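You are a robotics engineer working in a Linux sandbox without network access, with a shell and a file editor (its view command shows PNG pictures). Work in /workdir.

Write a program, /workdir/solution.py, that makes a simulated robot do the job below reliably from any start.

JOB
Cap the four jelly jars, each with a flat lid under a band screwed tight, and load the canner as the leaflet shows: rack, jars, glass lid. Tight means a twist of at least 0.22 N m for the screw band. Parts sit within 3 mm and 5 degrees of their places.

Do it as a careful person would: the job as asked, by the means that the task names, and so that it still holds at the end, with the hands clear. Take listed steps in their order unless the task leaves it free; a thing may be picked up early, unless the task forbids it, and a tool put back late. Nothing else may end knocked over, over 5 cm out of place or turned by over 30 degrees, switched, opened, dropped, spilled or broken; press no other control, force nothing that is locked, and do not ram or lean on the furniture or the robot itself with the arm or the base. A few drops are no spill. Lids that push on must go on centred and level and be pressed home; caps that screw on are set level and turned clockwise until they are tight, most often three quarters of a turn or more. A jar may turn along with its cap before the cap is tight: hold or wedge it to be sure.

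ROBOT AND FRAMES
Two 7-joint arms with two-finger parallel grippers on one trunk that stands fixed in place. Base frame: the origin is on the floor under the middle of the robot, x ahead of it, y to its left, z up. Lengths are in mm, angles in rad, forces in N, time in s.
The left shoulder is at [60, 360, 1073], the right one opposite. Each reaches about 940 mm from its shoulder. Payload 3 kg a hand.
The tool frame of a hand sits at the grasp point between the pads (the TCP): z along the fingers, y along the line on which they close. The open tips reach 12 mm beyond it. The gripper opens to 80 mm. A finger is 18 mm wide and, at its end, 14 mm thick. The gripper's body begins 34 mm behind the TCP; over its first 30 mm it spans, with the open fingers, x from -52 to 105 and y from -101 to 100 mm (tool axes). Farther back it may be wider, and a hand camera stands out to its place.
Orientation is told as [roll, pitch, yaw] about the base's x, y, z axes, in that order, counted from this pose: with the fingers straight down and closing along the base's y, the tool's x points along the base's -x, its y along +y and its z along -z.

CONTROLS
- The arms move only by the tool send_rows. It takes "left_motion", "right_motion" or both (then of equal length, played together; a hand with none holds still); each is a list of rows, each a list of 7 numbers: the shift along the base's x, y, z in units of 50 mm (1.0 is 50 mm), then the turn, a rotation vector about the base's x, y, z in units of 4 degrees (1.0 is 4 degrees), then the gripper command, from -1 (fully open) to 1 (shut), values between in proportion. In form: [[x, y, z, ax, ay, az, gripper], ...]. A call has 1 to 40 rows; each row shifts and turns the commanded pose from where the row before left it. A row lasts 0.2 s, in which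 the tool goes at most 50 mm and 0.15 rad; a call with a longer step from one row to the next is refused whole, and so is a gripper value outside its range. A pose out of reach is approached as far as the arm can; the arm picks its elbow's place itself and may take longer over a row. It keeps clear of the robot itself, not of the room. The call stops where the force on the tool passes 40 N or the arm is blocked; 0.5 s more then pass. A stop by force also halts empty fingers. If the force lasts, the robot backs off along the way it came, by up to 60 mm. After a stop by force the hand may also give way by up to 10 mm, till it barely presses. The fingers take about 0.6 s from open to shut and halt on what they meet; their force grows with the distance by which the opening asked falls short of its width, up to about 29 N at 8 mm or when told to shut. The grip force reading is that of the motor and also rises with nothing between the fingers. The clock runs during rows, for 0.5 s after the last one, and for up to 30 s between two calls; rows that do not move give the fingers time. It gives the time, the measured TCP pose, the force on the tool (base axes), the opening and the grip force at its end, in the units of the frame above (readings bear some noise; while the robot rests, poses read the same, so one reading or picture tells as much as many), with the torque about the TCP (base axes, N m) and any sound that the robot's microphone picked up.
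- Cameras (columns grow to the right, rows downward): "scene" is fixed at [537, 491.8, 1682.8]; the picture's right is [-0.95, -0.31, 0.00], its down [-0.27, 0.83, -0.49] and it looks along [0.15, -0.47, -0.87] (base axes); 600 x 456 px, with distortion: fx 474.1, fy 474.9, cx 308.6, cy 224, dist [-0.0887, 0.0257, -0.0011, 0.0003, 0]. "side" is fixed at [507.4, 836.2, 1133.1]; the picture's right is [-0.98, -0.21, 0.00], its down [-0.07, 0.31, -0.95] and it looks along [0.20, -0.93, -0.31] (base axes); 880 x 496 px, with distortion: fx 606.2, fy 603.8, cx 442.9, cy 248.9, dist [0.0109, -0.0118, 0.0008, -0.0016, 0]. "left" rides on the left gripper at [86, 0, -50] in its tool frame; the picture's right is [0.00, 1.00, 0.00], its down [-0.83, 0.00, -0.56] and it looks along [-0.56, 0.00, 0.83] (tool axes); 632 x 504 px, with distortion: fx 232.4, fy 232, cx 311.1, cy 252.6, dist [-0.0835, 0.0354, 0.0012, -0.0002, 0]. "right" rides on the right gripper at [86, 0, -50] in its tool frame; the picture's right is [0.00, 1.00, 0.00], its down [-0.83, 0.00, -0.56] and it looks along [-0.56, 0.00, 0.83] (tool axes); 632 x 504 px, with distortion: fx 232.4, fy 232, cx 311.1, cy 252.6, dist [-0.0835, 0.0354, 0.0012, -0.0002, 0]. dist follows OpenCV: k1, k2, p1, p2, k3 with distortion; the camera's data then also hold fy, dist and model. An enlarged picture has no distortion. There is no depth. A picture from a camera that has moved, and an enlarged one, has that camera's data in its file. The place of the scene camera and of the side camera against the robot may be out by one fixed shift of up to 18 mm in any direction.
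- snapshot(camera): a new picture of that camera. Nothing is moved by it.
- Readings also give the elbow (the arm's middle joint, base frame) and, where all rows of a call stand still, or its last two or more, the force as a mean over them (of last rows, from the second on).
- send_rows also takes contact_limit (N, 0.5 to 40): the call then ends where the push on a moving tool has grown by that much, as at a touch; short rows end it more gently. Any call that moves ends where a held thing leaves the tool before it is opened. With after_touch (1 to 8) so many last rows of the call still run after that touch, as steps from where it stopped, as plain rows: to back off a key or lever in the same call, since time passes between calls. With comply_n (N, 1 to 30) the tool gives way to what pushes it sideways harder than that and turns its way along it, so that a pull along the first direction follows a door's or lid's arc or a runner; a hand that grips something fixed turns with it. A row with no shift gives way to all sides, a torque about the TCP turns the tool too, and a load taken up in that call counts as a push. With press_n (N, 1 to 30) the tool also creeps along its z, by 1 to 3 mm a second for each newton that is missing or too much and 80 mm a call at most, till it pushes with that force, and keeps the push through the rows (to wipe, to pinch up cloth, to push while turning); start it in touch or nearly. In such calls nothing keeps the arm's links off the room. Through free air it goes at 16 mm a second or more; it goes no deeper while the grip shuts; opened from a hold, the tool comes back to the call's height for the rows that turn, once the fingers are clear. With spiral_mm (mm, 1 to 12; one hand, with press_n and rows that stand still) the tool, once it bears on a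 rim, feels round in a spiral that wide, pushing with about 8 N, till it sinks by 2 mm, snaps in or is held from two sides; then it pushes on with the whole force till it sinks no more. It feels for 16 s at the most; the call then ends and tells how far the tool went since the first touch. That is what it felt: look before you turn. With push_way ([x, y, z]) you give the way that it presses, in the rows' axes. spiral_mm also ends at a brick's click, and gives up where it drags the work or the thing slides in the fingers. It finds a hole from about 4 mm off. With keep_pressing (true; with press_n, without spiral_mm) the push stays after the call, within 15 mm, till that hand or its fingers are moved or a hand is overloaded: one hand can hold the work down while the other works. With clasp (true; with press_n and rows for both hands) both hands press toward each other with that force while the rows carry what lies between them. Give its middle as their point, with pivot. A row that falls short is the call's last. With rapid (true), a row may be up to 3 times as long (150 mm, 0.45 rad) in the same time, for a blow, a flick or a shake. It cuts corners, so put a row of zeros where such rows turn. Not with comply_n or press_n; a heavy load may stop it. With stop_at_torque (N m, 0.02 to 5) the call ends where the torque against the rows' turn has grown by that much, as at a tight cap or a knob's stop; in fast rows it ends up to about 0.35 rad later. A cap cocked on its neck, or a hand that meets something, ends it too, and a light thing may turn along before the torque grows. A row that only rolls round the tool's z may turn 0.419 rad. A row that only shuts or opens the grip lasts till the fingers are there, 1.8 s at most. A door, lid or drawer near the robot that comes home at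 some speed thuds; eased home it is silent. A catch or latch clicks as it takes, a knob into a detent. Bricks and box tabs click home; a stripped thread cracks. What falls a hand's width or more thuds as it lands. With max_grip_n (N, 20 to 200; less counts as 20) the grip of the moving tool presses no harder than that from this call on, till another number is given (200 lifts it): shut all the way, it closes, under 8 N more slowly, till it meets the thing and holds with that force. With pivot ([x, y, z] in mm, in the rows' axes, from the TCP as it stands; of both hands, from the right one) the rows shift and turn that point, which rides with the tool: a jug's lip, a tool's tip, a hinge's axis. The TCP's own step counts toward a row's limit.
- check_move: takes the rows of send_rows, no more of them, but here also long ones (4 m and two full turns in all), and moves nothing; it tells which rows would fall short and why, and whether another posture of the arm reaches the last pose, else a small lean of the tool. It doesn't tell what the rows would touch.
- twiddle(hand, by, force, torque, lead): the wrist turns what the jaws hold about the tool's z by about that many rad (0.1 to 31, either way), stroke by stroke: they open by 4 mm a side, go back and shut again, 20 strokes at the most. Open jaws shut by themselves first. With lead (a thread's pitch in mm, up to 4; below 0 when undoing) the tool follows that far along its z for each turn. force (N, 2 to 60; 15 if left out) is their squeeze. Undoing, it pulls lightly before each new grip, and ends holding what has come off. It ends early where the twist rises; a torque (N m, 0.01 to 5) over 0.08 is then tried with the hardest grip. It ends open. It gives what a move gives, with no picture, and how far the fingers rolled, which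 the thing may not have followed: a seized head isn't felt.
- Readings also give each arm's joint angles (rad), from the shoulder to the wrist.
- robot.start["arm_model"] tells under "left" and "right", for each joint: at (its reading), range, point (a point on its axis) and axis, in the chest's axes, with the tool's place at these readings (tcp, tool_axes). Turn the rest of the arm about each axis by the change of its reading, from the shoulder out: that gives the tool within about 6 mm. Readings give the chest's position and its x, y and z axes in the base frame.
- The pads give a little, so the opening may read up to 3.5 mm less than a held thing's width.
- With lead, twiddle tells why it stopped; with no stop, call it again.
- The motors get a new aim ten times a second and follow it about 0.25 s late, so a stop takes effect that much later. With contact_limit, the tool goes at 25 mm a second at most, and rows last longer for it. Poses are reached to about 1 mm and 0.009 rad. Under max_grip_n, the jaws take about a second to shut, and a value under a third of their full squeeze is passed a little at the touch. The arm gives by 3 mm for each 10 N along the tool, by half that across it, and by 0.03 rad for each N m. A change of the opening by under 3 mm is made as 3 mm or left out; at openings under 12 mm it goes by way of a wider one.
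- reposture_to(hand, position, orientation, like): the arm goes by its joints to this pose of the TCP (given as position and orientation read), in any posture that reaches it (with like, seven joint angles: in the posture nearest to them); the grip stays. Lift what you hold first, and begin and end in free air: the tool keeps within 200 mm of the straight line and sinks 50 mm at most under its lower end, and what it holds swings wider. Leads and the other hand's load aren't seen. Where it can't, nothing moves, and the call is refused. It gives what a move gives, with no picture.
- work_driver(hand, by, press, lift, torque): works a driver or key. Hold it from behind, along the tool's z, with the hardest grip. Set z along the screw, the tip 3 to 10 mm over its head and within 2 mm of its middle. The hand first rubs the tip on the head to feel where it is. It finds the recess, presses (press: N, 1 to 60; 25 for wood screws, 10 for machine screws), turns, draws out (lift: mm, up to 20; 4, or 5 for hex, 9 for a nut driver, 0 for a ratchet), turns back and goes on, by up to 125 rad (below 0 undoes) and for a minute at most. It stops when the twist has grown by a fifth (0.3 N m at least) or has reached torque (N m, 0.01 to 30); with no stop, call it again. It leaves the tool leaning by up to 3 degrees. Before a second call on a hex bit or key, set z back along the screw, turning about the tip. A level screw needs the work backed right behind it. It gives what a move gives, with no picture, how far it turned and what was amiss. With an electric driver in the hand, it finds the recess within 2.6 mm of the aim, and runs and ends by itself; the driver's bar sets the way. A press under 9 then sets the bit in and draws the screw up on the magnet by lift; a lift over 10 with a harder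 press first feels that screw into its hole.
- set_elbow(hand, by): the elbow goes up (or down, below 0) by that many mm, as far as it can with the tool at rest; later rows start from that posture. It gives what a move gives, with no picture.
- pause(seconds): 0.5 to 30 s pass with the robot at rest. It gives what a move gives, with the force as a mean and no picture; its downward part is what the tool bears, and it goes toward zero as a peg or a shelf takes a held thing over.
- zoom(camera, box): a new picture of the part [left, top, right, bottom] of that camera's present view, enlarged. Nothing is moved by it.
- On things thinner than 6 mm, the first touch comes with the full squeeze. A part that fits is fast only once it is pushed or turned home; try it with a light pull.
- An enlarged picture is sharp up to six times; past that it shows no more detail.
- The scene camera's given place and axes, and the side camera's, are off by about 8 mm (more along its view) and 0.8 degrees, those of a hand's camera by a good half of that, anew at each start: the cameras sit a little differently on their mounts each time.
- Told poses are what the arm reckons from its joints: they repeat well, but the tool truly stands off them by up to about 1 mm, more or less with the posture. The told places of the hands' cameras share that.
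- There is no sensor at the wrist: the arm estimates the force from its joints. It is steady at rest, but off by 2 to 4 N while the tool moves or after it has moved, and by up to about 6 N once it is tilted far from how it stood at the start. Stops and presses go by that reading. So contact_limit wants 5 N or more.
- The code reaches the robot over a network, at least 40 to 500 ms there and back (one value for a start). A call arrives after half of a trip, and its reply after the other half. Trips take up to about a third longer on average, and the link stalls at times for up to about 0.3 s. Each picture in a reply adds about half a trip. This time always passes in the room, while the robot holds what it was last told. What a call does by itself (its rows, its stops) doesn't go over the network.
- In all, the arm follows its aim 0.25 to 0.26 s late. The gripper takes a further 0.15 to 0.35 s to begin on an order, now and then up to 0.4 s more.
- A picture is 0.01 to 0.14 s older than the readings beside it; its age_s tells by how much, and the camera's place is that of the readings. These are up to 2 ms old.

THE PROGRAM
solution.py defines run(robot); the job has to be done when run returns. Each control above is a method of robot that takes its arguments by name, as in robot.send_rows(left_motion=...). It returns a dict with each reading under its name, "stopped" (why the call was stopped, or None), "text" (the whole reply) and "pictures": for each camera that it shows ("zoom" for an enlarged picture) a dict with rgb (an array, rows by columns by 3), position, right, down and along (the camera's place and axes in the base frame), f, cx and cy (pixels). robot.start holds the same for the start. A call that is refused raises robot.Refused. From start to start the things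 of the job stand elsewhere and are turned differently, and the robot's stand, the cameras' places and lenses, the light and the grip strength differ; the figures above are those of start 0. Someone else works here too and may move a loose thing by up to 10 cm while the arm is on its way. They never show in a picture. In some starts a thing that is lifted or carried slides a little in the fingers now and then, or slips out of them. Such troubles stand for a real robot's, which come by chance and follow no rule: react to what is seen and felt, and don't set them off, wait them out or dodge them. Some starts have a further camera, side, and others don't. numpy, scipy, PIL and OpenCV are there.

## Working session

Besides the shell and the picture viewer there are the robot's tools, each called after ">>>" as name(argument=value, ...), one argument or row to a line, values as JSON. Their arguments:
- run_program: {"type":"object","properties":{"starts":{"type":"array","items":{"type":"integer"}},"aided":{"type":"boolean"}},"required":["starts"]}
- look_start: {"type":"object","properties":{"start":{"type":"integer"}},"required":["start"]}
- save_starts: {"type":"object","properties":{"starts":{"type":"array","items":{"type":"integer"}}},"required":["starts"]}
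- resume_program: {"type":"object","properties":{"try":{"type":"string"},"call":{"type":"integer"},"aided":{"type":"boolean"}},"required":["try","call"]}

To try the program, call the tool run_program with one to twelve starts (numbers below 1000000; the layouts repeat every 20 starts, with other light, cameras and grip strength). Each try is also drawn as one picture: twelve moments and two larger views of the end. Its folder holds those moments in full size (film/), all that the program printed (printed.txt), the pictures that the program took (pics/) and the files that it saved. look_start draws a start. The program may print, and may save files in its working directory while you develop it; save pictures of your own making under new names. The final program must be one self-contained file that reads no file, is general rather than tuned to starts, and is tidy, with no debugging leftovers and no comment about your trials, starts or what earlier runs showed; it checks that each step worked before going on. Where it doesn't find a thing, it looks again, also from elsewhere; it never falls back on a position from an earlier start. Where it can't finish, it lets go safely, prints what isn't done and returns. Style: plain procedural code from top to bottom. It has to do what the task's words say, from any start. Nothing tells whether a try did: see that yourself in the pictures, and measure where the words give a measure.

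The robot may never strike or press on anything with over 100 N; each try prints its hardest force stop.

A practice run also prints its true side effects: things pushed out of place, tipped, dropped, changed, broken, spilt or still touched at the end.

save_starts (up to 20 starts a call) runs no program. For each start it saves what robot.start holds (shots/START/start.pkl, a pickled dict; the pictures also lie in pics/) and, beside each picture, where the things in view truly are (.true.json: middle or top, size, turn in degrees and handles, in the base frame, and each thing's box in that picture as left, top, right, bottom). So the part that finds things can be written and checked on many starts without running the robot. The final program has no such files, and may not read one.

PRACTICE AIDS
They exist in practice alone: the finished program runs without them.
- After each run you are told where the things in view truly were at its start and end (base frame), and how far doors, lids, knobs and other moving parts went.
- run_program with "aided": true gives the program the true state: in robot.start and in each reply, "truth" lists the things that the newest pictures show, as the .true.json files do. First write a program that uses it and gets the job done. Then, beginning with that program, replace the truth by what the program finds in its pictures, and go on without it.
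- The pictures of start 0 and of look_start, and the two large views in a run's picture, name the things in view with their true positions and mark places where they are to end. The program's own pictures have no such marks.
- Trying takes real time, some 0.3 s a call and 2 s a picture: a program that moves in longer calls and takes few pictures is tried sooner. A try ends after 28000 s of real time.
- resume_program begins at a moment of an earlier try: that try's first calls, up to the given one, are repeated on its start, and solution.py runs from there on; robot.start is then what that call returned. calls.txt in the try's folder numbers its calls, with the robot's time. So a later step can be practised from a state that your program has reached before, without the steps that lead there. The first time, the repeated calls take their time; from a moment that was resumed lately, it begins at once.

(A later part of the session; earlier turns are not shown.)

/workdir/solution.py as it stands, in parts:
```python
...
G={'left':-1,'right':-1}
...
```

```bash
cd /workdir; cat > lib1.py <<'E'
import numpy as np, cv2, pickle
from scipy.spatial.transform import Rotation as Rot
R0=np.diag([-1.,1.,-1.])
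S={}; CMD={}; G={'left':-1,'right':-1}; LOG=[]
def upd(r):
    S['last']=r
    for k,v in r.items():
        if k not in('pictures','text'): S[k]=v
    return r
def ori(rpy): return Rot.from_euler('xyz',rpy).as_matrix()@R0
def pose(h): return np.array(S[h+'_position'],float), ori(S[h+'_orientation'])
def begin(robot):
    upd(robot.start)
    for h in G:
        CMD[h]=pose(h); G[h]=-1 if S[h+'_width']>78 else 1
def show(h,tag):
    r=S['last']
    extra=[l for l in r['text'].split('\n') if not l.startswith(('time','left','right','chest'))]
    print(f"{tag:10s}",h[0],r[h+'_position'],r[h+'_orientation'],'F',r[h+'_wrist_force'],'M',r[h+'_moment'],'w',r[h+'_width'],r[h+'_gripper_force'],'t',r['time'],*extra)
def gw(w): return 1-w/40
def move(robot,h,p=None,rpy=None,g=None,step=40,ang=0.12,wait=1,tag='move',**kw):
    p0,Rc=CMD[h]
    p=p0 if p is None else np.array(p,float)
    R=Rc if rpy is None else ori(rpy) if np.shape(rpy)==(3,) else rpy
    if g is not None: G[h]=g
    d=p-p0; rv=Rot.from_matrix(R@Rc.T).as_rotvec()
    n=int(max(1,np.ceil(np.linalg.norm(d)/step),np.ceil(np.linalg.norm(rv)/ang)))
    rows=[list(d/n/50)+list(np.degrees(rv)/n/4)+[G[h]] for i in range(n)]+[[0]*6+[G[h]]]*wait
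    CMD[h]=(p,R)
    while rows:
        r=upd(robot.send_rows(**{h+'_motion':rows[:40]},**kw)); rows=rows[40:]
        if r['stopped']: CMD[h]=pose(h); break
    show(h,tag)
    return r
def by(robot,h,d,**kw): return move(robot,h,CMD[h][0]+d,**kw)
def grip(robot,h,w,**kw):
    G[h]=gw(w); upd(robot.send_rows(**{h+'_motion':[[0]*6+[G[h]]]},**kw)); show(h,'grip')
def turn(robot,h,a,dz=0,ang=0.15,**kw):
    n=int(np.ceil(abs(a)/ang))
    r=upd(robot.send_rows(**{h+'_motion':[[0,0,dz/n/50,0,0,np.degrees(a)/n/4,G[h]]]*n},**kw))
    p,R=CMD[h]; CMD[h]=(p+[0,0,dz],Rot.from_rotvec([0,0,a]).as_matrix()@R)
    if r['stopped'] or 'press_n' in kw: CMD[h]=pose(h)
    show(h,'turn'); return r
def proj(c,P):
    P=np.atleast_2d(P)-c['position']
    x=P@c['right']/(P@c['along']); y=P@c['down']/(P@c['along'])
    if 'dist' in c:
        k1,k2,p1,p2,k3=c['dist']; r2=x*x+y*y; f=1+k1*r2+k2*r2*r2+k3*r2**3
        x,y=x*f+2*p1*x*y+p2*(r2+2*x*x), y*f+p1*(r2+2*y*y)+2*p2*x*y
    return np.c_[c['f']*x+c['cx'],c.get('fy',c['f'])*y+c['cy']]
FIX={}
def look(robot,cam,P,half,tag=''):
    if cam in G:
        p,R=pose(cam)
        c=dict(position=p+R@[86,0,-50],right=R@[0,1,0],down=R@[-.827,0,-.562],along=R@[-.562,0,.827],f=232.4,cx=311,cy=252); W,H=632,504
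    else:
        if cam not in FIX: FIX[cam]=robot.start['pictures'].get(cam) or robot.snapshot(camera=cam)['pictures'][cam]
        c=FIX[cam]; H,W=c['rgb'].shape[:2]
    u,v=proj(c,P)[0]
    b=[int(max(0,u-half)),int(max(0,v-half*H/W)),int(min(W,u+half)),int(min(H,v+half*H/W))]
    r=robot.zoom(camera=cam,box=b)
    LOG.append((tag,cam,pose(cam) if cam in G else None,r['pictures']['zoom']))
    if 'truth' in r:
        t=r['truth']; t=t['things'] if isinstance(t,dict) else t
        print('   truth',[(x['name'],x['centre'],x['yaw'],x['tilt'],x['foot_top_z']) for x in t if np.linalg.norm(np.array(x['centre'][:2])-P[:2])<35 and 'tray' not in x['name']])
    return r
def done(): pickle.dump(LOG,open('log.pkl','wb'))
E
cat lib1.py > solution.py; cat >> solution.py <<'E'
def run(robot):
    begin(robot); L='left'
    lid=np.array([701.4,252.4]); jar=np.array([699.9,169.4]); band=np.array([703.2,335.0])
    move(robot,L,[*lid,850],(0,0,0),g=gw(64))
    move(robot,L,[*lid,773.5],step=25)
    look(robot,'side',[*lid,770],50)
    grip(robot,L,46,max_grip_n=20)
    look(robot,'side',[*lid,770],50)
    move(robot,L,[*lid,845],step=20)
    look(robot,L,[*lid,836],90,'heldlid')
    look(robot,'side',[*lid,840],50)
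    move(robot,L,[*jar,835],step=25)
    move(robot,L,[*jar,827],step=25)
    look(robot,'side',[*jar,815],50)
    move(robot,L,[*jar,820],step=1,contact_limit=5)
    look(robot,'side',[*jar,815],50)
    grip(robot,L,60)
    move(robot,L,[*jar,850],step=20)
    look(robot,L,[*jar,815],70,'lidon')
    look(robot,'side',[*jar,815],50)
    move(robot,L,[*band,850],g=gw(72))
    move(robot,L,[*band,770],step=25)
    grip(robot,L,0,max_grip_n=200)
    move(robot,L,[*band,850],step=20)
    look(robot,L,[*band,845],100,'heldband')
    look(robot,'side',[*band,845],60)
    move(robot,L,[*jar,850],(0,0,2.2))
    move(robot,L,[*jar,836],step=10)
    move(robot,L,[*jar,810],step=2,contact_limit=6)
    look(robot,'side',[*jar,815],50)
    done()
E
```

```text
(no output)
```

>>> run_program(
  starts=[0],
  aided=true,
)

```text
start 0: the program ran to its end; ended at 35 s after 27 calls; force stops 1, the hardest at 52 N; side effects: cn band1 is still touched; picture: runs/005_start0/film.png
truly, at the start (base frame, mm): enamel canner middle [697.0, -32.0, 800.0], turned 3.0 degrees; jar rack middle [650.0, -278.0, 792.0], turned -89.0 degrees; glass canner lid middle [840.0, -400.0, 771.0], turned -90.0 degrees; grape jelly jar middle [619.0, 172.0, 784.0], turned -92.0 degrees; flat jar lid middle [621.0, 255.0, 765.0], turned -92.0 degrees; grape jelly jar middle [699.0, 170.0, 784.0], turned -92.0 degrees; flat jar lid middle [701.0, 253.0, 765.0], turned -92.0 degrees; grape jelly jar middle [779.0, 167.0, 784.0], turned -92.0 degrees; flat jar lid middle [781.0, 250.0, 765.0], turned -92.0 degrees; grape jelly jar middle [859.0, 165.0, 784.0], turned -92.0 degrees; flat jar lid middle [861.0, 248.0, 765.0], turned -92.0 degrees; screw band middle [624.0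, 338.0, 761.0], turned -92.0 degrees; screw band middle [704.0, 336.0, 761.0], turned -92.0 degrees; screw band middle [784.0, 333.0, 761.0], turned -92.0 degrees; screw band middle [864.0, 331.0, 761.0], turned -92.0 degrees; canning tray middle [741.0, 251.0, 756.0], turned -92.0 degrees
truly, at the end (base frame, mm): enamel canner middle [697.0, -32.0, 800.0], turned 3.0 degrees; jar rack middle [650.0, -278.0, 792.0], turned -89.0 degrees; glass canner lid middle [840.0, -400.0, 771.0], turned -90.0 degrees; grape jelly jar middle [620.0, 166.0, 784.0], turned -92.0 degrees; flat jar lid middle [622.0, 249.0, 765.0], turned -91.0 degrees; grape jelly jar middle [701.0, 164.0, 784.0], turned -92.0 degrees; flat jar lid middle [702.0, 246.0, 765.0], turned -91.0 degrees; grape jelly jar middle [780.0, 161.0, 784.0], turned -92.0 degrees; flat jar lid middle [782.0, 244.0, 765.0], turned -91.0 degrees; grape jelly jar middle [860.0, 159.0, 784.0], turned -92.0 degrees; flat jar lid middle [862.0, 242.0, 765.0], turned -92.0 degrees; screw band middle [624.0, 332.0, 761.0], turned -92.0 degrees; screw band middle [700.0, 168.0, 821.0], turned 34.0 degrees; screw band middle [784.0, 328.0, 761.0], turned -92.0 degrees; screw band middle [864.0, 326.0, 761.0], turned -92.0 degrees; canning tray middle [742.0, 246.0, 756.0], turned -92.0 degrees
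 12.6 stops so far: 1, the hardest at 52 N
   truth [('grape jelly jar', [700.0, 170.0, 784.0], -92.0, 0, [754.0, 814.0])]
move       l [699.7, 169.5, 825.5] [-0.002, 0.0, 0.0] F [-1.0, 0.5, 2.2] M [0.0, 0.08, -0.03] w 46.0 0.0 t 14.6 stops so far: 1, the hardest at 52 N stopped in row 3 (left hand): the force on the tool changed by as much as was asked; the commanded pose now lies on the row's line, as far along as the tool got
   truth [('grape jelly jar', [700.0, 170.0, 784.0], -92.0, 0, [754.0, 814.0])]
grip       l [699.8, 169.5, 825.6] [-0.002, 0.0, 0.0] F [-0.8, 0.3, 2.1] M [0.01, 0.09, -0.02] w 60.0 0.0 t 16.3 stops so far: 1, the hardest at 52 N
move       l [699.3, 169.3, 849.8] [-0.002, 0.0, 0.0] F [-0.3, 0.4, -0.7] M [0.1, 0.02, 0.0] w 60.0 0.1 t 17.7 stops so far: 1, the hardest at 52 N
   truth [('grape jelly jar', [700.0, 170.0, 784.0], -92.0, 0, [754.0, 814.0])]
   truth [('grape jelly jar', [700.0, 170.0, 784.0], -92.0, 0, [754.0, 814.0])]
move       l [703.4, 334.9, 849.7] [-0.004, 0.0, 0.0] F [-0.6, -0.6, -0.5] M [-0.02, -0.11, 0.03] w 72.0 0.1 t 20.6 stops so far: 1, the hardest at 52 N
move       l [703.5, 334.4, 772.2] [0.004, -0.002, 0.002] F [-3.3, 0.8, 5.1] M [0.3, 0.1, 0.1] w 72.2 1.2 t 22.3 stops so far: 1, the hardest at 52 N
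grip       l [704.5, 333.7, 772.2] [0.0, -0.002, 0.002] F [-1.2, 1.4, 4.0] M [0.05, 0.04, 0.07] w 54.9 28.9 t 24.0 stops so far: 1, the hardest at 52 N
move       l [703.4, 334.1, 850.1] [-0.002, 0.002, 0.002] F [-0.4, 0.5, -0.6] M [-0.08, 0.09, 0.0] w 54.9 28.3 t 25.9 stops so far: 1, the hardest at 52 N
   truth [('screw band', [704.0, 334.0, 839.0], -92.0, 1, [832.0, 847.0])]
   truth [('screw band', [704.0, 334.0, 839.0], -92.0, 1, [832.0, 847.0])]
move       l [698.9, 168.6, 850.1] [0.002, 0.004, 2.192] F [-0.9, 0.0, 0.3] M [-0.01, -0.01, -0.1] w 54.9 28.8 t 31.4 stops so far: 1, the hardest at 52 N
move       l [699.2, 169.3, 835.8] [0.002, 0.004, 2.201] F [-0.6, -0.1, 0.9] M [0.1, -0.11, 0.0] w 54.9 28.5 t 32.8 stops so far: 1, the hardest at 52 N
move       l [699.6, 169.0, 831.4] [0.002, 0.004, 2.201] F [-0.8, 1.0, 0.8] M [-0.03, -0.14, -0.05] w 54.9 28.6 t 34.7 stops so far: 1, the hardest at 52 N stopped in row 6 (left hand): the force on the tool changed by as much as was asked; the commanded pose now lies on the row's line, as far along as the tool got
   truth [('grape jelly jar', [701.0, 164.0, 784.0], -92.0, 0, [754.0, 814.0]), ('screw band', [700.0, 168.0, 821.0], 34.0, 2, [813.0, 829.0])]
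```

```bash
cd /workdir; R=$(ls -d runs/* | tail -1); head -20 $R/printed.txt; cat > mont.py <<'E'
import sys,cv2,numpy as np
out=sys.argv[1]; n=int(sys.argv[2]); fs=sys.argv[3:]
W=min(632,1900//n); H=int(W*0.66)
T=[]
for f in fs:
    i=cv2.imread(f); k=min(W/i.shape[1],H/i.shape[0]); i=cv2.resize(i,None,fx=k,fy=k,interpolation=cv2.INTER_AREA)[:H,:W]
    t=np.zeros((H,W,3),np.uint8); t[:i.shape[0],:i.shape[1]]=i; cv2.putText(t,f.split('/')[-1][:-4],(3,14),0,0.5,(0,255,0),1); T.append(t)
while len(T)%n: T.append(np.zeros((H,W,3),np.uint8))
cv2.imwrite(out,np.vstack([np.hstack(T[i:i+n]) for i in range(0,len(T),n)]))
E
python3 mont.py v/a.png 4 $R/pics/*zoom.png
```

```text
move       l [701.3, 251.6, 849.5] [0.0, 0.0, 0.0] F [-2.1, -0.2, 0.4] M [-0.03, -0.25, 0.06] w 64.0 0.2 t 2.9
move       l [702.0, 252.4, 778.9] [-0.004, 0.0, 0.0] F [-0.5, 0.9, 0.7] M [-0.11, -0.13, 0.06] w 64.0 0.1 t 4.6 stops so far: 1, the hardest at 52 N stopped in row 5 (left hand): the force on the tool passed its limit at 52 N (the readings are from after the stop); the commanded pose is now the measured one
   truth [('flat jar lid', [701.0, 253.0, 765.0], -92.0, 0, [763.0, 766.0])]
grip       l [701.8, 252.2, 779.0] [-0.002, 0.0, 0.0] F [-1.1, 0.3, -0.2] M [-0.01, -0.18, 0.06] w 46.0 0.0 t 6.8 stops so far: 1, the hardest at 52 N
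   truth [('flat jar lid', [701.0, 253.0, 765.0], -92.0, 0, [763.0, 766.0])]
move       l [701.3, 252.2, 844.7] [-0.002, 0.0, 0.0] F [-0.3, -0.3, -1.3] M [0.07, 0.02, -0.07] w 46.0 0.0 t 8.9 stops so far: 1, the hardest at 52 N
   truth [('flat jar lid', [701.0, 253.0, 765.0], -92.0, 0, [763.0, 766.0])]
   truth [('flat jar lid', [701.0, 253.0, 765.0], -92.0, 0, [763.0, 766.0])]
move       l [699.5, 169.1, 834.4] [-0.002, 0.0, 0.0] F [-1.8, 1.2, -0.5] M [-0.07, 0.01, 0.09] w 46.0 0.0 t 11.4 stops so far: 1, the hardest at 52 N
move       l [699.9, 169.1, 827.0] [-0.002, 0.0, 0.0] F [-0.3, 0.1, 1.0] M [-0.01, 0.12, 0.0] w 46.0 0.1 t 12.6 stops so far: 1, the hardest at 52 N
   truth [('grape jelly jar', [700.0, 170.0, 784.0], -92.0, 0, [754.0, 814.0])]
move       l [699.7, 169.5, 825.5] [-0.002, 0.0, 0.0] F [-1.0, 0.5, 2.2] M [0.0, 0.08, -0.03] w 46.0 0.0 t 14.6 stops so far: 1, the hardest at 52 N stopped in row 3 (left hand): the force on the tool changed by as much as was asked; the commanded pose now lies on the row's line, as far along as the tool got
   truth [('grape jelly jar', [700.0, 170.0, 784.0], -92.0, 0, [754.0, 814.0])]
grip       l [699.8, 169.5, 825.6] [-0.002, 0.0, 0.0] F [-0.8, 0.3, 2.1] M [0.01, 0.09, -0.02] w 60.0 0.0 t 16.3 stops so far: 1, the hardest at 52 N
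move       l [699.3, 169.3, 849.8] [-0.002, 0.0, 0.0] F [-0.3, 0.4, -0.7] M [0.1, 0.02, 0.0] w 60.0 0.1 t 17.7 stops so far: 1, the hardest at 52 N
   truth [('grape jelly jar', [700.0, 170.0, 784.0], -92.0, 0, [754.0, 814.0])]
   truth [('grape jelly jar', [700.0, 170.0, 784.0], -92.0, 0, [754.0, 814.0])]
move       l [703.4, 334.9, 849.7] [-0.004, 0.0, 0.0] F [-0.6, -0.6, -0.5] M [-0.02, -0.11, 0.03] w 72.0 0.1 t 20.6 stops so far: 1, the hardest at 52 N
move       l [703.5, 334.4, 772.2] [0.004, -0.002, 0.002] F [-3.3, 0.8, 5.1] M [0.3, 0.1, 0.1] w 72.2 1.2 t 22.3 stops so far: 1, the hardest at 52 N
grip       l [704.5, 333.7, 772.2] [0.0, -0.002, 0.002] F [-1.2, 1.4, 4.0] M [0.05, 0.04, 0.07] w 54.9 28.9 t 24.0 stops so far: 1, the hardest at 52 N
```

View /workdir/v/a.png

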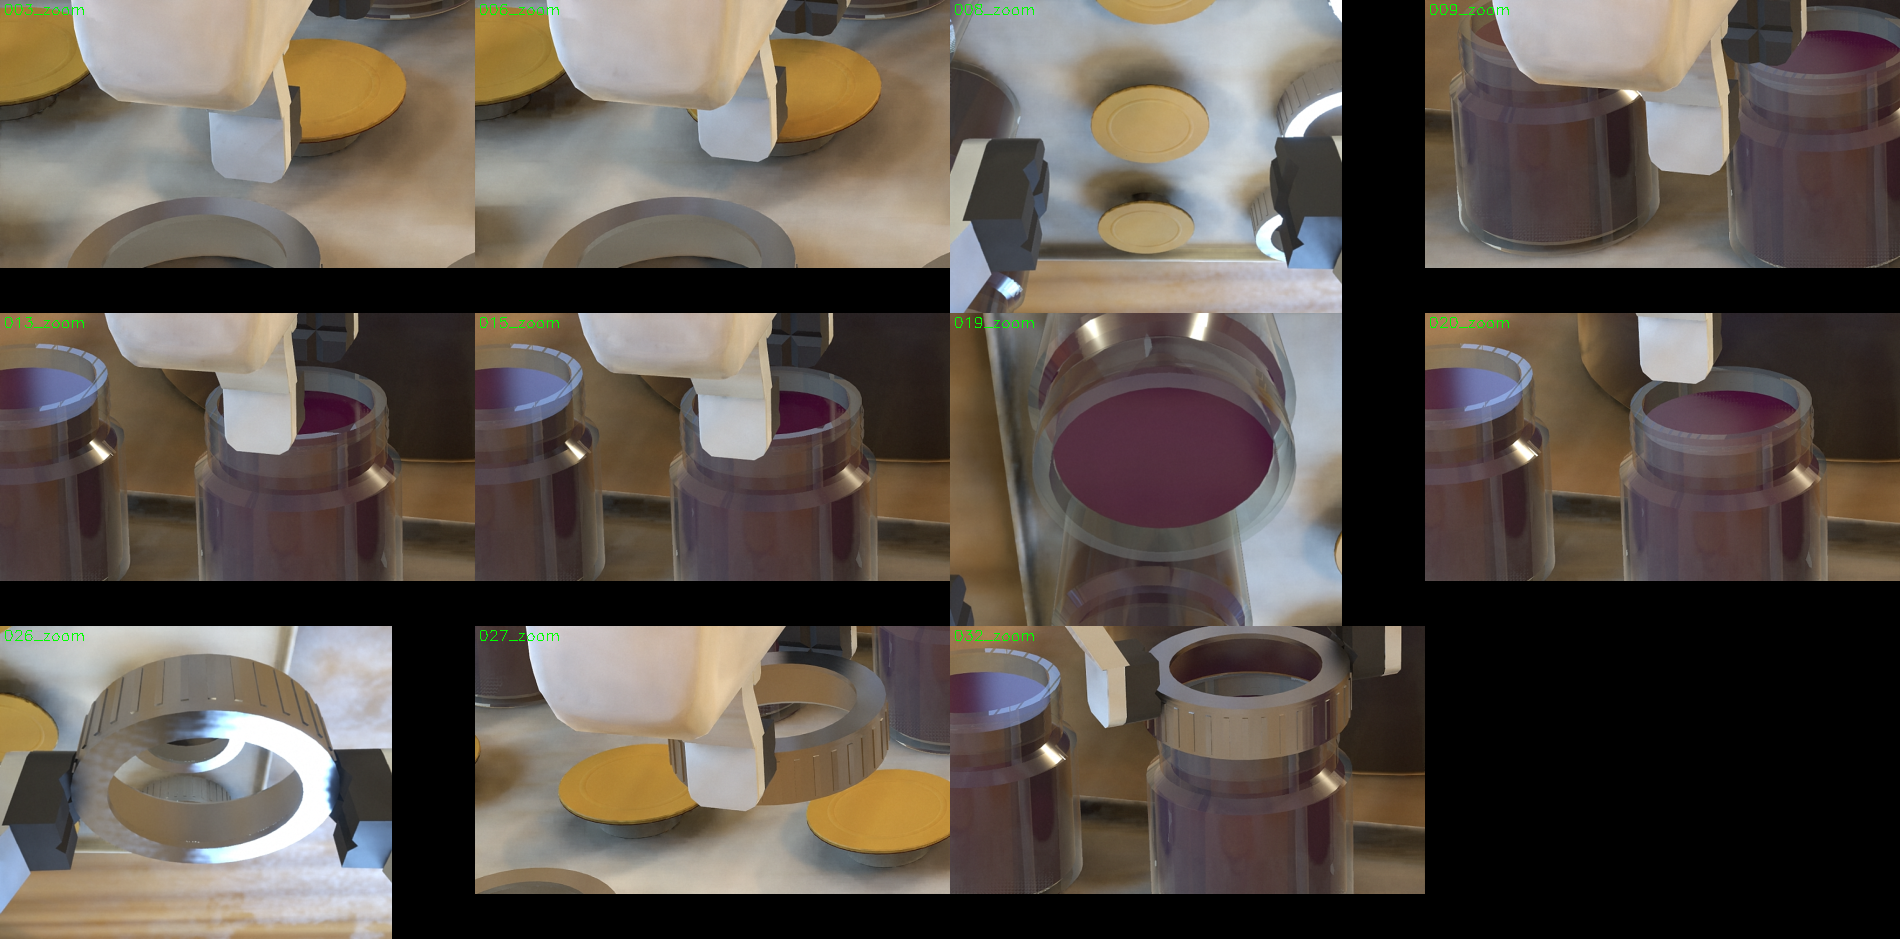

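```bash
cd /workdir; cat lib1.py > solution.py; cat >> solution.py <<'E'
def run(robot):
    begin(robot); L='left'
    lid=np.array([701.4,252.4]); jar=np.array([699.9,169.4]); band=np.array([703.2,335.0])
    move(robot,L,[*lid,850],(0,0,-1.6),g=gw(60))
    move(robot,L,[*lid,790],step=25)
    move(robot,L,[*lid,774],step=5,contact_limit=8)
    look(robot,'side',[*lid,775],60)
    grip(robot,L,46,max_grip_n=20)
    look(robot,'side',[*lid,770],50)
    move(robot,L,[*lid,845],step=20)
    look(robot,L,[*lid,836],90,'heldlid')
    look(robot,'side',[*lid,840],50)
    move(robot,L,[*jar,835],step=25)
    move(robot,L,[*jar,829],step=25)
    look(robot,'side',[*jar,815],50)
    move(robot,L,[*jar,820],step=1,contact_limit=5)
    look(robot,'side',[*jar,815],50)
    grip(robot,L,58)
    move(robot,L,[*jar,850],step=20)
    look(robot,L,[*jar,815],70,'lidon')
    look(robot,'side',[*jar,815],50)
    move(robot,L,[*band,850],g=gw(66))
    move(robot,L,[*band,790],step=25)
    move(robot,L,[*band,770],step=5,contact_limit=8)
    grip(robot,L,0,max_grip_n=200)
    move(robot,L,[*band,850],step=20)
    look(robot,L,[*band,845],100,'heldband')
    look(robot,'side',[*band,845],60)
    move(robot,L,[*jar,850],(0,0,1.5))
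    move(robot,L,[*jar,836],step=10)
    move(robot,L,[*jar,810],step=2,contact_limit=6)
    look(robot,'side',[*jar,815],50)
    for i in range(8):
        turn(robot,L,-0.6,press_n=6,stop_at_torque=0.3)
        look(robot,'side',[*jar,815],50)
    done()
E
```

```text
(no output)
```

>>> run_program(
  starts=[0],
  aided=true,
)

```text
start 0: the program ran to its end; ended at 57 s after 45 calls; force stops 0; side effects: cn band1 is still touched; picture: runs/006_start0/film.png
truly, at the start (base frame, mm): enamel canner middle [697.0, -32.0, 800.0], turned 3.0 degrees; jar rack middle [650.0, -278.0, 792.0], turned -89.0 degrees; glass canner lid middle [840.0, -400.0, 771.0], turned -90.0 degrees; grape jelly jar middle [619.0, 172.0, 784.0], turned -92.0 degrees; flat jar lid middle [621.0, 255.0, 765.0], turned -92.0 degrees; grape jelly jar middle [699.0, 170.0, 784.0], turned -92.0 degrees; flat jar lid middle [701.0, 253.0, 765.0], turned -92.0 degrees; grape jelly jar middle [779.0, 167.0, 784.0], turned -92.0 degrees; flat jar lid middle [781.0, 250.0, 765.0], turned -92.0 degrees; grape jelly jar middle [859.0, 165.0, 784.0], turned -92.0 degrees; flat jar lid middle [861.0, 248.0, 765.0], turned -92.0 degrees; screw band middle [624.0, 338.0, 761.0], turned -92.0 degrees; screw band middle [704.0, 336.0, 761.0], turned -92.0 degrees; screw band middle [784.0, 333.0, 761.0], turned -92.0 degrees; screw band middle [864.0, 331.0, 761.0], turned -92.0 degrees; canning tray middle [741.0, 251.0, 756.0], turned -92.0 degrees
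truly, at the end (base frame, mm): enamel canner middle [697.0, -32.0, 800.0], turned 3.0 degrees; jar rack middle [650.0, -278.0, 792.0], turned -89.0 degrees; glass canner lid middle [840.0, -400.0, 771.0], turned -90.0 degrees; grape jelly jar middle [619.0, 172.0, 784.0], turned -92.0 degrees; flat jar lid middle [621.0, 255.0, 765.0], turned -92.0 degrees; grape jelly jar middle [701.0, 168.0, 784.0], turned -136.0 degrees; flat jar lid middle [701.0, 168.0, 814.0], turned -149.0 degrees; grape jelly jar middle [779.0, 167.0, 784.0], turned -92.0 degrees; flat jar lid middle [781.0, 250.0, 765.0], turned -92.0 degrees; grape jelly jar middle [859.0, 165.0, 784.0], turned -92.0 degrees; flat jar lid middle [861.0, 248.0, 765.0], turned -92.0 degrees; screw band middle [624.0, 338.0, 761.0], turned -92.0 degrees; screw band middle [701.0, 168.0, 813.0], turned 171.0 degrees; screw band middle [784.0, 333.0, 761.0], turned -92.0 degrees; screw band middle [864.0, 331.0, 761.0], turned -92.0 degrees; canning tray middle [741.0, 252.0, 756.0], turned -92.0 degrees
0, 170.0, 784.0], -102.0, 0, [754.0, 814.0]), ('flat jar lid', [702.0, 169.0, 814.0], -114.0, 0, [812.0, 815.0]), ('screw band', [701.0, 168.0, 818.0], 51.0, 7, [808.0, 829.0])]
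turn       l [701.1, 167.9, 823.7] [0.004, 0.005, 0.291] F [-2.2, 0.3, 3.6] M [-0.18, -0.21, 0.09] w 54.9 29.1 t 44.4
   truth [('grape jelly jar', [702.0, 168.0, 784.0], -120.0, 0, [754.0, 814.0]), ('flat jar lid', [701.0, 167.0, 814.0], -133.0, 0, [812.0, 815.0]), ('screw band', [702.0, 168.0, 816.0], 16.0, 0, [808.0, 823.0])]
turn       l [701.2, 168.4, 823.4] [-0.004, 0.002, -0.3] F [0.6, -0.5, 4.8] M [0.01, 0.08, 0.04] w 54.9 29.0 t 46.3
   truth [('grape jelly jar', [702.0, 168.0, 784.0], -127.0, 0, [754.0, 814.0]), ('flat jar lid', [701.0, 168.0, 814.0], -140.0, 0, [812.0, 815.0]), ('screw band', [702.0, 168.0, 815.0], -17.0, 0, [808.0, 823.0])]
turn       l [700.9, 167.8, 822.9] [0.002, 0.0, -0.908] F [-1.5, -1.0, 6.8] M [-0.14, 0.13, -0.01] w 54.9 28.3 t 48.2
   truth [('grape jelly jar', [702.0, 168.0, 784.0], -131.0, 0, [754.0, 814.0]), ('flat jar lid', [701.0, 167.0, 814.0], -144.0, 0, [812.0, 815.0]), ('screw band', [702.0, 168.0, 815.0], -52.0, 0, [808.0, 822.0])]
turn       l [700.6, 167.7, 822.5] [0.002, 0.003, -1.504] F [-0.3, -1.1, 4.2] M [0.0, -0.04, -0.05] w 54.9 29.1 t 50.5
   truth [('grape jelly jar', [701.0, 168.0, 784.0], -132.0, 0, [754.0, 814.0]), ('flat jar lid', [701.0, 167.0, 814.0], -145.0, 0, [812.0, 816.0]), ('screw band', [701.0, 168.0, 815.0], -86.0, 0, [807.0, 822.0])]
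turn       l [701.1, 167.9, 822.1] [-0.002, 0.003, -2.102] F [-1.3, -2.0, 6.8] M [0.02, 0.18, 0.09] w 54.9 29.0 t 52.9
   truth [('grape jelly jar', [701.0, 168.0, 784.0], -133.0, 0, [754.0, 814.0]), ('flat jar lid', [701.0, 167.0, 814.0], -146.0, 0, [812.0, 815.0]), ('screw band', [701.0, 168.0, 814.0], -121.0, 0, [807.0, 821.0])]
turn       l [701.0, 168.0, 821.6] [0.0, 0.005, -2.704] F [-1.2, -1.4, 6.0] M [0.01, -0.15, 0.04] w 54.9 28.9 t 54.9
   truth [('grape jelly jar', [701.0, 168.0, 784.0], -134.0, 0, [754.0, 814.0]), ('flat jar lid', [701.0, 167.0, 814.0], -147.0, 0, [812.0, 815.0]), ('screw band', [701.0, 168.0, 814.0], -155.0, 0, [806.0, 821.0])]
turn       l [700.9, 168.4, 821.2] [0.002, 0.005, 2.983] F [-1.5, 0.0, 4.8] M [0.19, 0.11, 0.03] w 54.9 28.4 t 56.8
   truth [('grape jelly jar', [701.0, 168.0, 784.0], -136.0, 0, [754.0, 814.0]), ('flat jar lid', [701.0, 168.0, 814.0], -149.0, 0, [812.0, 815.0]), ('screw band', [701.0, 168.0, 813.0], 171.0, 0, [806.0, 820.0])]
```

```bash
cd /workdir; R=$(ls -d runs/* | tail -1); head -38 $R/printed.txt | cut -c1-330; python3 mont.py v/a.png 4 $(ls $R/pics/*zoom.png | head -16)
```

```text
move       l [701.1, 252.3, 849.4] [-0.002, -0.005, -1.599] F [-1.7, 0.1, -0.4] M [-0.03, -0.1, 0.12] w 60.0 0.1 t 3.7
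move       l [700.7, 252.5, 789.8] [-0.002, -0.005, -1.597] F [-0.6, -0.2, -0.5] M [0.08, -0.09, -0.04] w 60.0 0.1 t 5.3
move       l [700.6, 252.3, 774.2] [-0.002, -0.005, -1.597] F [-1.7, -0.1, 0.8] M [0.08, -0.2, -0.01] w 60.0 0.0 t 7.0
   truth [('flat jar lid', [701.0, 253.0, 765.0], -92.0, 0, [763.0, 766.0])]
grip       l [700.7, 252.4, 774.3] [-0.002, -0.005, -1.597] F [-1.7, -0.1, 0.8] M [0.09, -0.2, 0.0] w 47.3 18.5 t 9.1
   truth [('flat jar lid', [701.0, 253.0, 765.0], -92.0, 0, [763.0, 766.0])]
move       l [700.7, 252.2, 845.1] [-0.002, -0.005, -1.597] F [-1.6, -0.1, -1.2] M [0.02, 0.0, 0.04] w 47.3 19.1 t 11.4
   truth [('flat jar lid', [701.0, 252.0, 836.0], -92.0, 0, [834.0, 837.0])]
   truth [('flat jar lid', [701.0, 252.0, 836.0], -92.0, 0, [834.0, 837.0])]
move       l [699.2, 168.7, 834.4] [-0.002, -0.005, -1.597] F [-1.2, 0.9, 0.6] M [-0.01, -0.01, -0.05] w 47.3 18.9 t 13.9
move       l [699.1, 169.3, 829.2] [-0.002, -0.005, -1.597] F [0.1, 0.4, 0.3] M [0.02, 0.09, -0.02] w 47.3 18.8 t 15.1
   truth [('grape jelly jar', [699.0, 170.0, 784.0], -92.0, 0, [754.0, 814.0]), ('flat jar lid', [700.0, 169.0, 820.0], -92.0, 0, [818.0, 821.0])]
move       l [699.4, 169.0, 825.6] [-0.002, -0.005, -1.597] F [-0.5, 0.2, 1.4] M [-0.01, 0.04, -0.03] w 47.3 18.9 t 17.6 stopped in row 7 (left hand): the force on the tool changed by as much as was asked; the commanded pose now lies on the row's line, as far along as the tool got
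   truth [('grape jelly jar', [699.0, 170.0, 784.0], -92.0, 0, [754.0, 814.0]), ('flat jar lid', [700.0, 169.0, 816.0], -92.0, 0, [814.0, 818.0])]
grip       l [699.4, 169.0, 825.6] [-0.002, -0.005, -1.597] F [-0.5, 0.3, 1.1] M [-0.02, 0.03, -0.04] w 58.3 0.1 t 19.3
move       l [699.7, 169.4, 850.1] [-0.002, -0.005, -1.597] F [-0.5, -0.8, -0.2] M [0.07, -0.06, -0.01] w 58.3 0.1 t 20.7
   truth [('grape jelly jar', [699.0, 170.0, 784.0], -92.0, 0, [754.0, 814.0]), ('flat jar lid', [700.0, 169.0, 814.0], -92.0, 0, [812.0, 815.0])]
   truth [('grape jelly jar', [699.0, 170.0, 784.0], -92.0, 0, [754.0, 814.0]), ('flat jar lid', [700.0, 169.0, 814.0], -92.0, 0, [812.0, 815.0])]
move       l [703.5, 335.3, 850.4] [-0.002, -0.004, -1.599] F [0.1, 0.1, -0.5] M [0.04, 0.07, 0.07] w 66.3 0.0 t 23.4
move       l [703.7, 334.9, 789.7] [-0.002, -0.004, -1.599] F [-1.4, 1.1, -0.8] M [-0.07, -0.04, 0.02] w 66.3 0.1 t 25.0
move       l [703.5, 335.1, 769.7] [-0.002, -0.004, -1.599] F [-0.9, -0.9, 1.6] M [0.02, -0.08, 0.14] w 66.3 0.0 t 26.7
grip       l [703.5, 335.2, 769.8] [-0.002, -0.004, -1.599] F [-0.8, -0.8, 1.6] M [0.02, -0.08, 0.13] w 54.9 29.0 t 28.4
move       l [703.1, 334.7, 849.4] [-0.002, -0.004, -1.599] F [-0.1, 0.0, -0.5] M [-0.05, 0.11, 0.06] w 54.9 28.8 t 30.1
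   truth [('screw band', [704.0, 335.0, 841.0], -92.0, 0, [834.0, 848.0])]
   truth [('screw band', [704.0, 335.0, 841.0], -92.0, 0, [834.0, 848.0])]
move       l [700.4, 168.7, 850.0] [0.0, 0.005, 1.494] F [0.0, 1.4, -0.5] M [-0.11, 0.14, 0.01] w 54.9 28.7 t 37.1
move       l [700.3, 168.7, 836.2] [0.0, 0.005, 1.492] F [-1.1, 1.4, 1.5] M [-0.19, 0.02, 0.06] w 54.9 28.9 t 38.5
move       l [700.5, 168.6, 829.3] [0.0, 0.005, 1.492] F [-1.5, -0.2, 0.3] M [0.06, 0.01, 0.06] w 54.9 28.6 t 40.4 stopped in row 6 (left hand): the force on the tool changed by as much as was asked; the commanded pose now lies on the row's line, as far along as the tool got
   truth [('grape jelly jar', [699.0, 170.0, 784.0], -92.0, 0, [754.0, 814.0]), ('flat jar lid', [700.0, 169.0, 814.0], -92.0, 0, [812.0, 815.0]), ('screw band', [701.0, 168.0, 821.0], 85.0, 2, [813.0, 829.0])]
turn       l [701.0, 168.3, 826.8] [0.002, 0.002, 0.894] F [-2.0, 0.2, 3.9] M [-0.12, -0.08, 0.08] w 54.9 28.8 t 42.4
   truth [('grape jelly jar', [703.0, 170.0, 784.0], -102.0, 0, [754.0, 814.0]), ('flat jar lid', [702.0, 169.0, 814.0], -114.0, 0, [812.0, 815.0]), ('screw band', [701.0, 168.0, 818.0], 51.0, 7, [808.0, 829.0])]
turn       l [701.1, 167.9, 823.7] [0.004, 0.005, 0.291] F [-2.2, 0.3, 3.6] M [-0.18, -0.21, 0.09] w 54.9 29.1 t 44.4
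   truth [('grape jelly jar', [702.0, 168.0, 784.0], -120.0, 0, [754.0, 814.0]), ('flat jar lid', [701.0, 167.0, 814.0], -133.0, 0, [812.0, 815.0]), ('screw band', [702.0, 168.0, 816.0], 16.0, 0, [808.0, 823.0])]
turn       l [701.2, 168.4, 823.4] [-0.004, 0.002, -0.3] F [0.6, -0.5, 4.8] M [0.01, 0.08, 0.04] w 54.9 29.0 t 46.3
   truth [('grape jelly jar', [702.0, 168.0, 784.0], -127.0, 0, [754.0, 814.0]), ('flat jar lid', [701.0, 168.0, 814.0], -140.0, 0, [812.0, 815.0]), ('screw band', [702.0, 168.0, 815.0], -17.0, 0, [808.0, 823.0])]
turn       l [700.9, 167.8, 822.9] [0.002, 0.0, -0.908] F [-1.5, -1.0, 6.8] M [-0.14, 0.13, -0.01] w 54.9 28.3 t 48.2
   truth [('grape jelly jar', [702.0, 168.0, 784.0], -131.0, 0, [754.0, 814.0]), ('flat jar lid', [701.0, 167.0, 814.0], -144.0, 0, [812.0, 815.0]), ('screw band', [702.0, 168.0, 815.0], -52.0, 0, [808.0, 822.0])]
turn       l [700.6, 167.7, 822.5] [0.002, 0.003, -1.504] F [-0.3, -1.1, 4.2] M [0.0, -0.04, -0.05] w 54.9 29.1 t 50.5
```

View /workdir/v/a.png

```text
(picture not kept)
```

```bash
cd /workdir; ls runs; tail -4 runs/006_start0/calls.txt; cat lib1.py > solution.py; cat >> solution.py <<'E'
def run(robot):
    begin(robot); L='left'
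    jar=np.array([701,168.])
    grip(robot,L,64)
    turn(robot,L,4.8,ang=0.4)
    grip(robot,L,0)
    for i in range(12):
        r=turn(robot,L,-0.4,press_n=20,ang=0.08)
        look(robot,L,[*jar,815],120)
    look(robot,'side',[*jar,815],50)
    done()
E
```

```text
002_start0
003_start0
004_start0
005_start0
006_start0
42 54.9 s send_rows
43 55.1 s zoom
44 56.8 s send_rows
45 57.1 s zoom
```

>>> resume_program(
  try="006_start0",
  call=45,
  aided=true,
)

```text
start 0: the program ran to its end; ended at 91 s after 29 calls; force stops 0; side effects: cn band1 is still touched; picture: runs/007_start0/film.png
truly, at the start (base frame, mm): enamel canner middle [697.0, -32.0, 800.0], turned 3.0 degrees; jar rack middle [650.0, -278.0, 792.0], turned -89.0 degrees; glass canner lid middle [840.0, -400.0, 771.0], turned -90.0 degrees; grape jelly jar middle [619.0, 172.0, 784.0], turned -92.0 degrees; flat jar lid middle [621.0, 255.0, 765.0], turned -92.0 degrees; grape jelly jar middle [699.0, 170.0, 784.0], turned -92.0 degrees; flat jar lid middle [701.0, 253.0, 765.0], turned -92.0 degrees; grape jelly jar middle [779.0, 167.0, 784.0], turned -92.0 degrees; flat jar lid middle [781.0, 250.0, 765.0], turned -92.0 degrees; grape jelly jar middle [859.0, 165.0, 784.0], turned -92.0 degrees; flat jar lid middle [861.0, 248.0, 765.0], turned -92.0 degrees; screw band middle [624.0, 338.0, 761.0], turned -92.0 degrees; screw band middle [704.0, 336.0, 761.0], turned -92.0 degrees; screw band middle [784.0, 333.0, 761.0], turned -92.0 degrees; screw band middle [864.0, 331.0, 761.0], turned -92.0 degrees; canning tray middle [741.0, 251.0, 756.0], turned -92.0 degrees
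truly, at the end (base frame, mm): enamel canner middle [697.0, -32.0, 800.0], turned 3.0 degrees; jar rack middle [650.0, -278.0, 792.0], turned -89.0 degrees; glass canner lid middle [840.0, -400.0, 771.0], turned -90.0 degrees; grape jelly jar middle [619.0, 172.0, 784.0], turned -92.0 degrees; flat jar lid middle [622.0, 255.0, 765.0], turned -92.0 degrees; grape jelly jar middle [705.0, 167.0, 784.0], turned -151.0 degrees; flat jar lid middle [704.0, 166.0, 814.0], turned -164.0 degrees; grape jelly jar middle [779.0, 167.0, 784.0], turned -92.0 degrees; flat jar lid middle [782.0, 250.0, 765.0], turned -92.0 degrees; grape jelly jar middle [859.0, 165.0, 784.0], turned -92.0 degrees; flat jar lid middle [862.0, 248.0, 765.0], turned -92.0 degrees; screw band middle [624.0, 338.0, 761.0], turned -92.0 degrees; screw band middle [705.0, 167.0, 809.0], turned -104.0 degrees; screw band middle [784.0, 333.0, 761.0], turned -92.0 degrees; screw band middle [864.0, 331.0, 761.0], turned -92.0 degrees; canning tray middle [742.0, 251.0, 756.0], turned -92.0 degrees
 -0.009, -0.897] F [-2.7, 1.3, 21.1] M [-0.29, 0.28, 0.1] w 54.7 29.1 t 76.5
   truth [('grape jelly jar', [704.0, 168.0, 784.0], -139.0, 0, [754.0, 814.0]), ('flat jar lid', [703.0, 167.0, 814.0], -152.0, 0, [812.0, 815.0]), ('screw band', [704.0, 168.0, 811.0], 33.0, 0, [804.0, 818.0])]
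turn       l [703.5, 167.5, 816.0] [0.0, -0.005, -1.298] F [-3.3, 0.2, 19.2] M [-0.12, 0.17, 0.1] w 54.7 28.7 t 78.6
   truth [('grape jelly jar', [704.0, 168.0, 784.0], -139.0, 0, [754.0, 814.0]), ('flat jar lid', [703.0, 167.0, 814.0], -152.0, 0, [812.0, 815.0]), ('screw band', [704.0, 168.0, 811.0], 10.0, 0, [804.0, 818.0])]
turn       l [703.5, 167.8, 815.6] [0.003, 0.0, -1.695] F [-3.1, 1.0, 21.2] M [-0.17, 0.33, -0.01] w 54.7 29.0 t 80.8
   truth [('grape jelly jar', [704.0, 168.0, 784.0], -139.0, 0, [754.0, 814.0]), ('flat jar lid', [703.0, 167.0, 814.0], -152.0, 0, [812.0, 815.0]), ('screw band', [704.0, 168.0, 811.0], -13.0, 0, [803.0, 818.0])]
turn       l [703.7, 167.5, 815.3] [0.011, 0.005, -2.1] F [-2.5, -0.4, 18.4] M [0.03, -0.01, 0.07] w 54.7 29.0 t 83.1
   truth [('grape jelly jar', [704.0, 168.0, 784.0], -139.0, 0, [754.0, 814.0]), ('flat jar lid', [704.0, 167.0, 814.0], -152.0, 0, [812.0, 815.0]), ('screw band', [704.0, 168.0, 810.0], -36.0, 0, [803.0, 817.0])]
turn       l [703.6, 167.6, 814.9] [0.014, 0.012, -2.494] F [0.0, 1.1, 17.6] M [-0.26, 0.06, 0.01] w 54.7 28.7 t 85.3
   truth [('grape jelly jar', [704.0, 168.0, 784.0], -139.0, 0, [754.0, 814.0]), ('flat jar lid', [704.0, 167.0, 814.0], -152.0, 0, [812.0, 815.0]), ('screw band', [704.0, 168.0, 810.0], -59.0, 0, [803.0, 817.0])]
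turn       l [703.6, 167.6, 814.7] [0.014, 0.014, -2.901] F [-3.2, -0.1, 20.9] M [-0.22, 0.06, -0.02] w 54.7 28.9 t 87.5
   truth [('grape jelly jar', [704.0, 168.0, 784.0], -140.0, 0, [754.0, 814.0]), ('flat jar lid', [704.0, 167.0, 814.0], -152.0, 0, [812.0, 815.0]), ('screw band', [704.0, 168.0, 810.0], -82.0, 0, [802.0, 817.0])]
turn       l [704.3, 166.7, 814.3] [0.014, 0.014, 2.993] F [0.8, -1.9, 20.0] M [-0.23, -0.05, 0.17] w 54.7 28.7 t 89.6
   truth [('grape jelly jar', [705.0, 167.0, 784.0], -151.0, 0, [754.0, 814.0]), ('flat jar lid', [704.0, 166.0, 814.0], -164.0, 0, [812.0, 815.0]), ('screw band', [705.0, 167.0, 809.0], -104.0, 0, [802.0, 817.0])]
   truth [('grape jelly jar', [705.0, 167.0, 784.0], -151.0, 0, [754.0, 814.0]), ('flat jar lid', [704.0, 166.0, 814.0], -164.0, 0, [812.0, 815.0]), ('screw band', [705.0, 167.0, 809.0], -104.0, 0, [802.0, 817.0])]
```

```bash
cd /workdir; R=$(ls -d runs/* | tail -1); head -14 $R/printed.txt | cut -c1-300
```

```text
grip       l [701.1, 168.3, 821.2] [0.0, 0.005, 2.981] F [-0.1, 0.2, 0.0] M [0.08, 0.15, -0.01] w 63.8 0.1 t 59.0
turn       l [701.0, 168.4, 819.4] [0.002, 0.005, 1.51] F [-0.6, -0.5, -0.4] M [0.02, -0.02, -0.06] w 63.8 0.0 t 62.1
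grip       l [700.8, 168.7, 818.9] [0.002, 0.003, 1.497] F [-0.9, 0.4, -1.0] M [-0.12, -0.11, -0.06] w 54.7 28.4 t 63.9
turn       l [702.3, 168.4, 818.1] [-0.002, 0.004, 1.105] F [-4.2, 1.0, 19.1] M [0.11, 0.06, 0.02] w 54.7 28.8 t 65.6
   truth [('grape jelly jar', [703.0, 168.0, 784.0], -138.0, 0, [754.0, 814.0]), ('flat jar lid', [702.0, 167.0, 814.0], -151.0, 0, [812.0, 815.0]), ('screw band', [703.0, 168.0, 813.0], 148.0, 0, [805.0, 820.0])]
turn       l [702.7, 168.3, 817.7] [-0.001, 0.0, 0.698] F [-4.4, 2.1, 20.9] M [0.11, 0.11, 0.08] w 54.7 28.5 t 67.8
   truth [('grape jelly jar', [703.0, 168.0, 784.0], -138.0, 0, [754.0, 814.0]), ('flat jar lid', [702.0, 167.0, 814.0], -151.0, 0, [812.0, 815.0]), ('screw band', [703.0, 168.0, 812.0], 125.0, 0, [805.0, 820.0])]
turn       l [702.9, 168.0, 817.4] [-0.002, -0.002, 0.306] F [-5.2, 1.5, 20.0] M [0.1, -0.11, 0.04] w 54.7 28.8 t 69.9
   truth [('grape jelly jar', [703.0, 168.0, 784.0], -138.0, 0, [754.0, 814.0]), ('flat jar lid', [703.0, 167.0, 814.0], -151.0, 0, [812.0, 815.0]), ('screw band', [703.0, 168.0, 812.0], 102.0, 0, [805.0, 819.0])]
turn       l [703.2, 167.8, 817.1] [0.0, -0.007, -0.1] F [-4.0, 0.9, 17.9] M [-0.08, -0.05, -0.01] w 54.7 29.0 t 72.1
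   truth [('grape jelly jar', [704.0, 168.0, 784.0], -138.0, 0, [754.0, 814.0]), ('flat jar lid', [703.0, 167.0, 814.0], -151.0, 0, [812.0, 815.0]), ('screw band', [704.0, 168.0, 812.0], 79.0, 0, [804.0, 819.0])]
turn       l [703.3, 167.6, 816.7] [-0.002, -0.009, -0.499] F [-2.0, 1.1, 20.1] M [-0.24, 0.26, 0.13] w 54.7 28.6 t 74.3
   truth [('grape jelly jar', [704.0, 168.0, 784.0], -139.0, 0, [754.0, 814.0]), ('flat jar lid', [703.0, 167.0, 814.0], -151.0, 0, [812.0, 815.0]), ('screw band', [704.0, 168.0, 811.0], 56.0, 0, [804.0, 819.0])]
turn       l [703.4, 167.5, 816.4] [0.0, -0.009, -0.897] F [-2.7, 1.3, 21.1] M [-0.29, 0.28, 0.1] w 54.7 29.1 t 76.5
```

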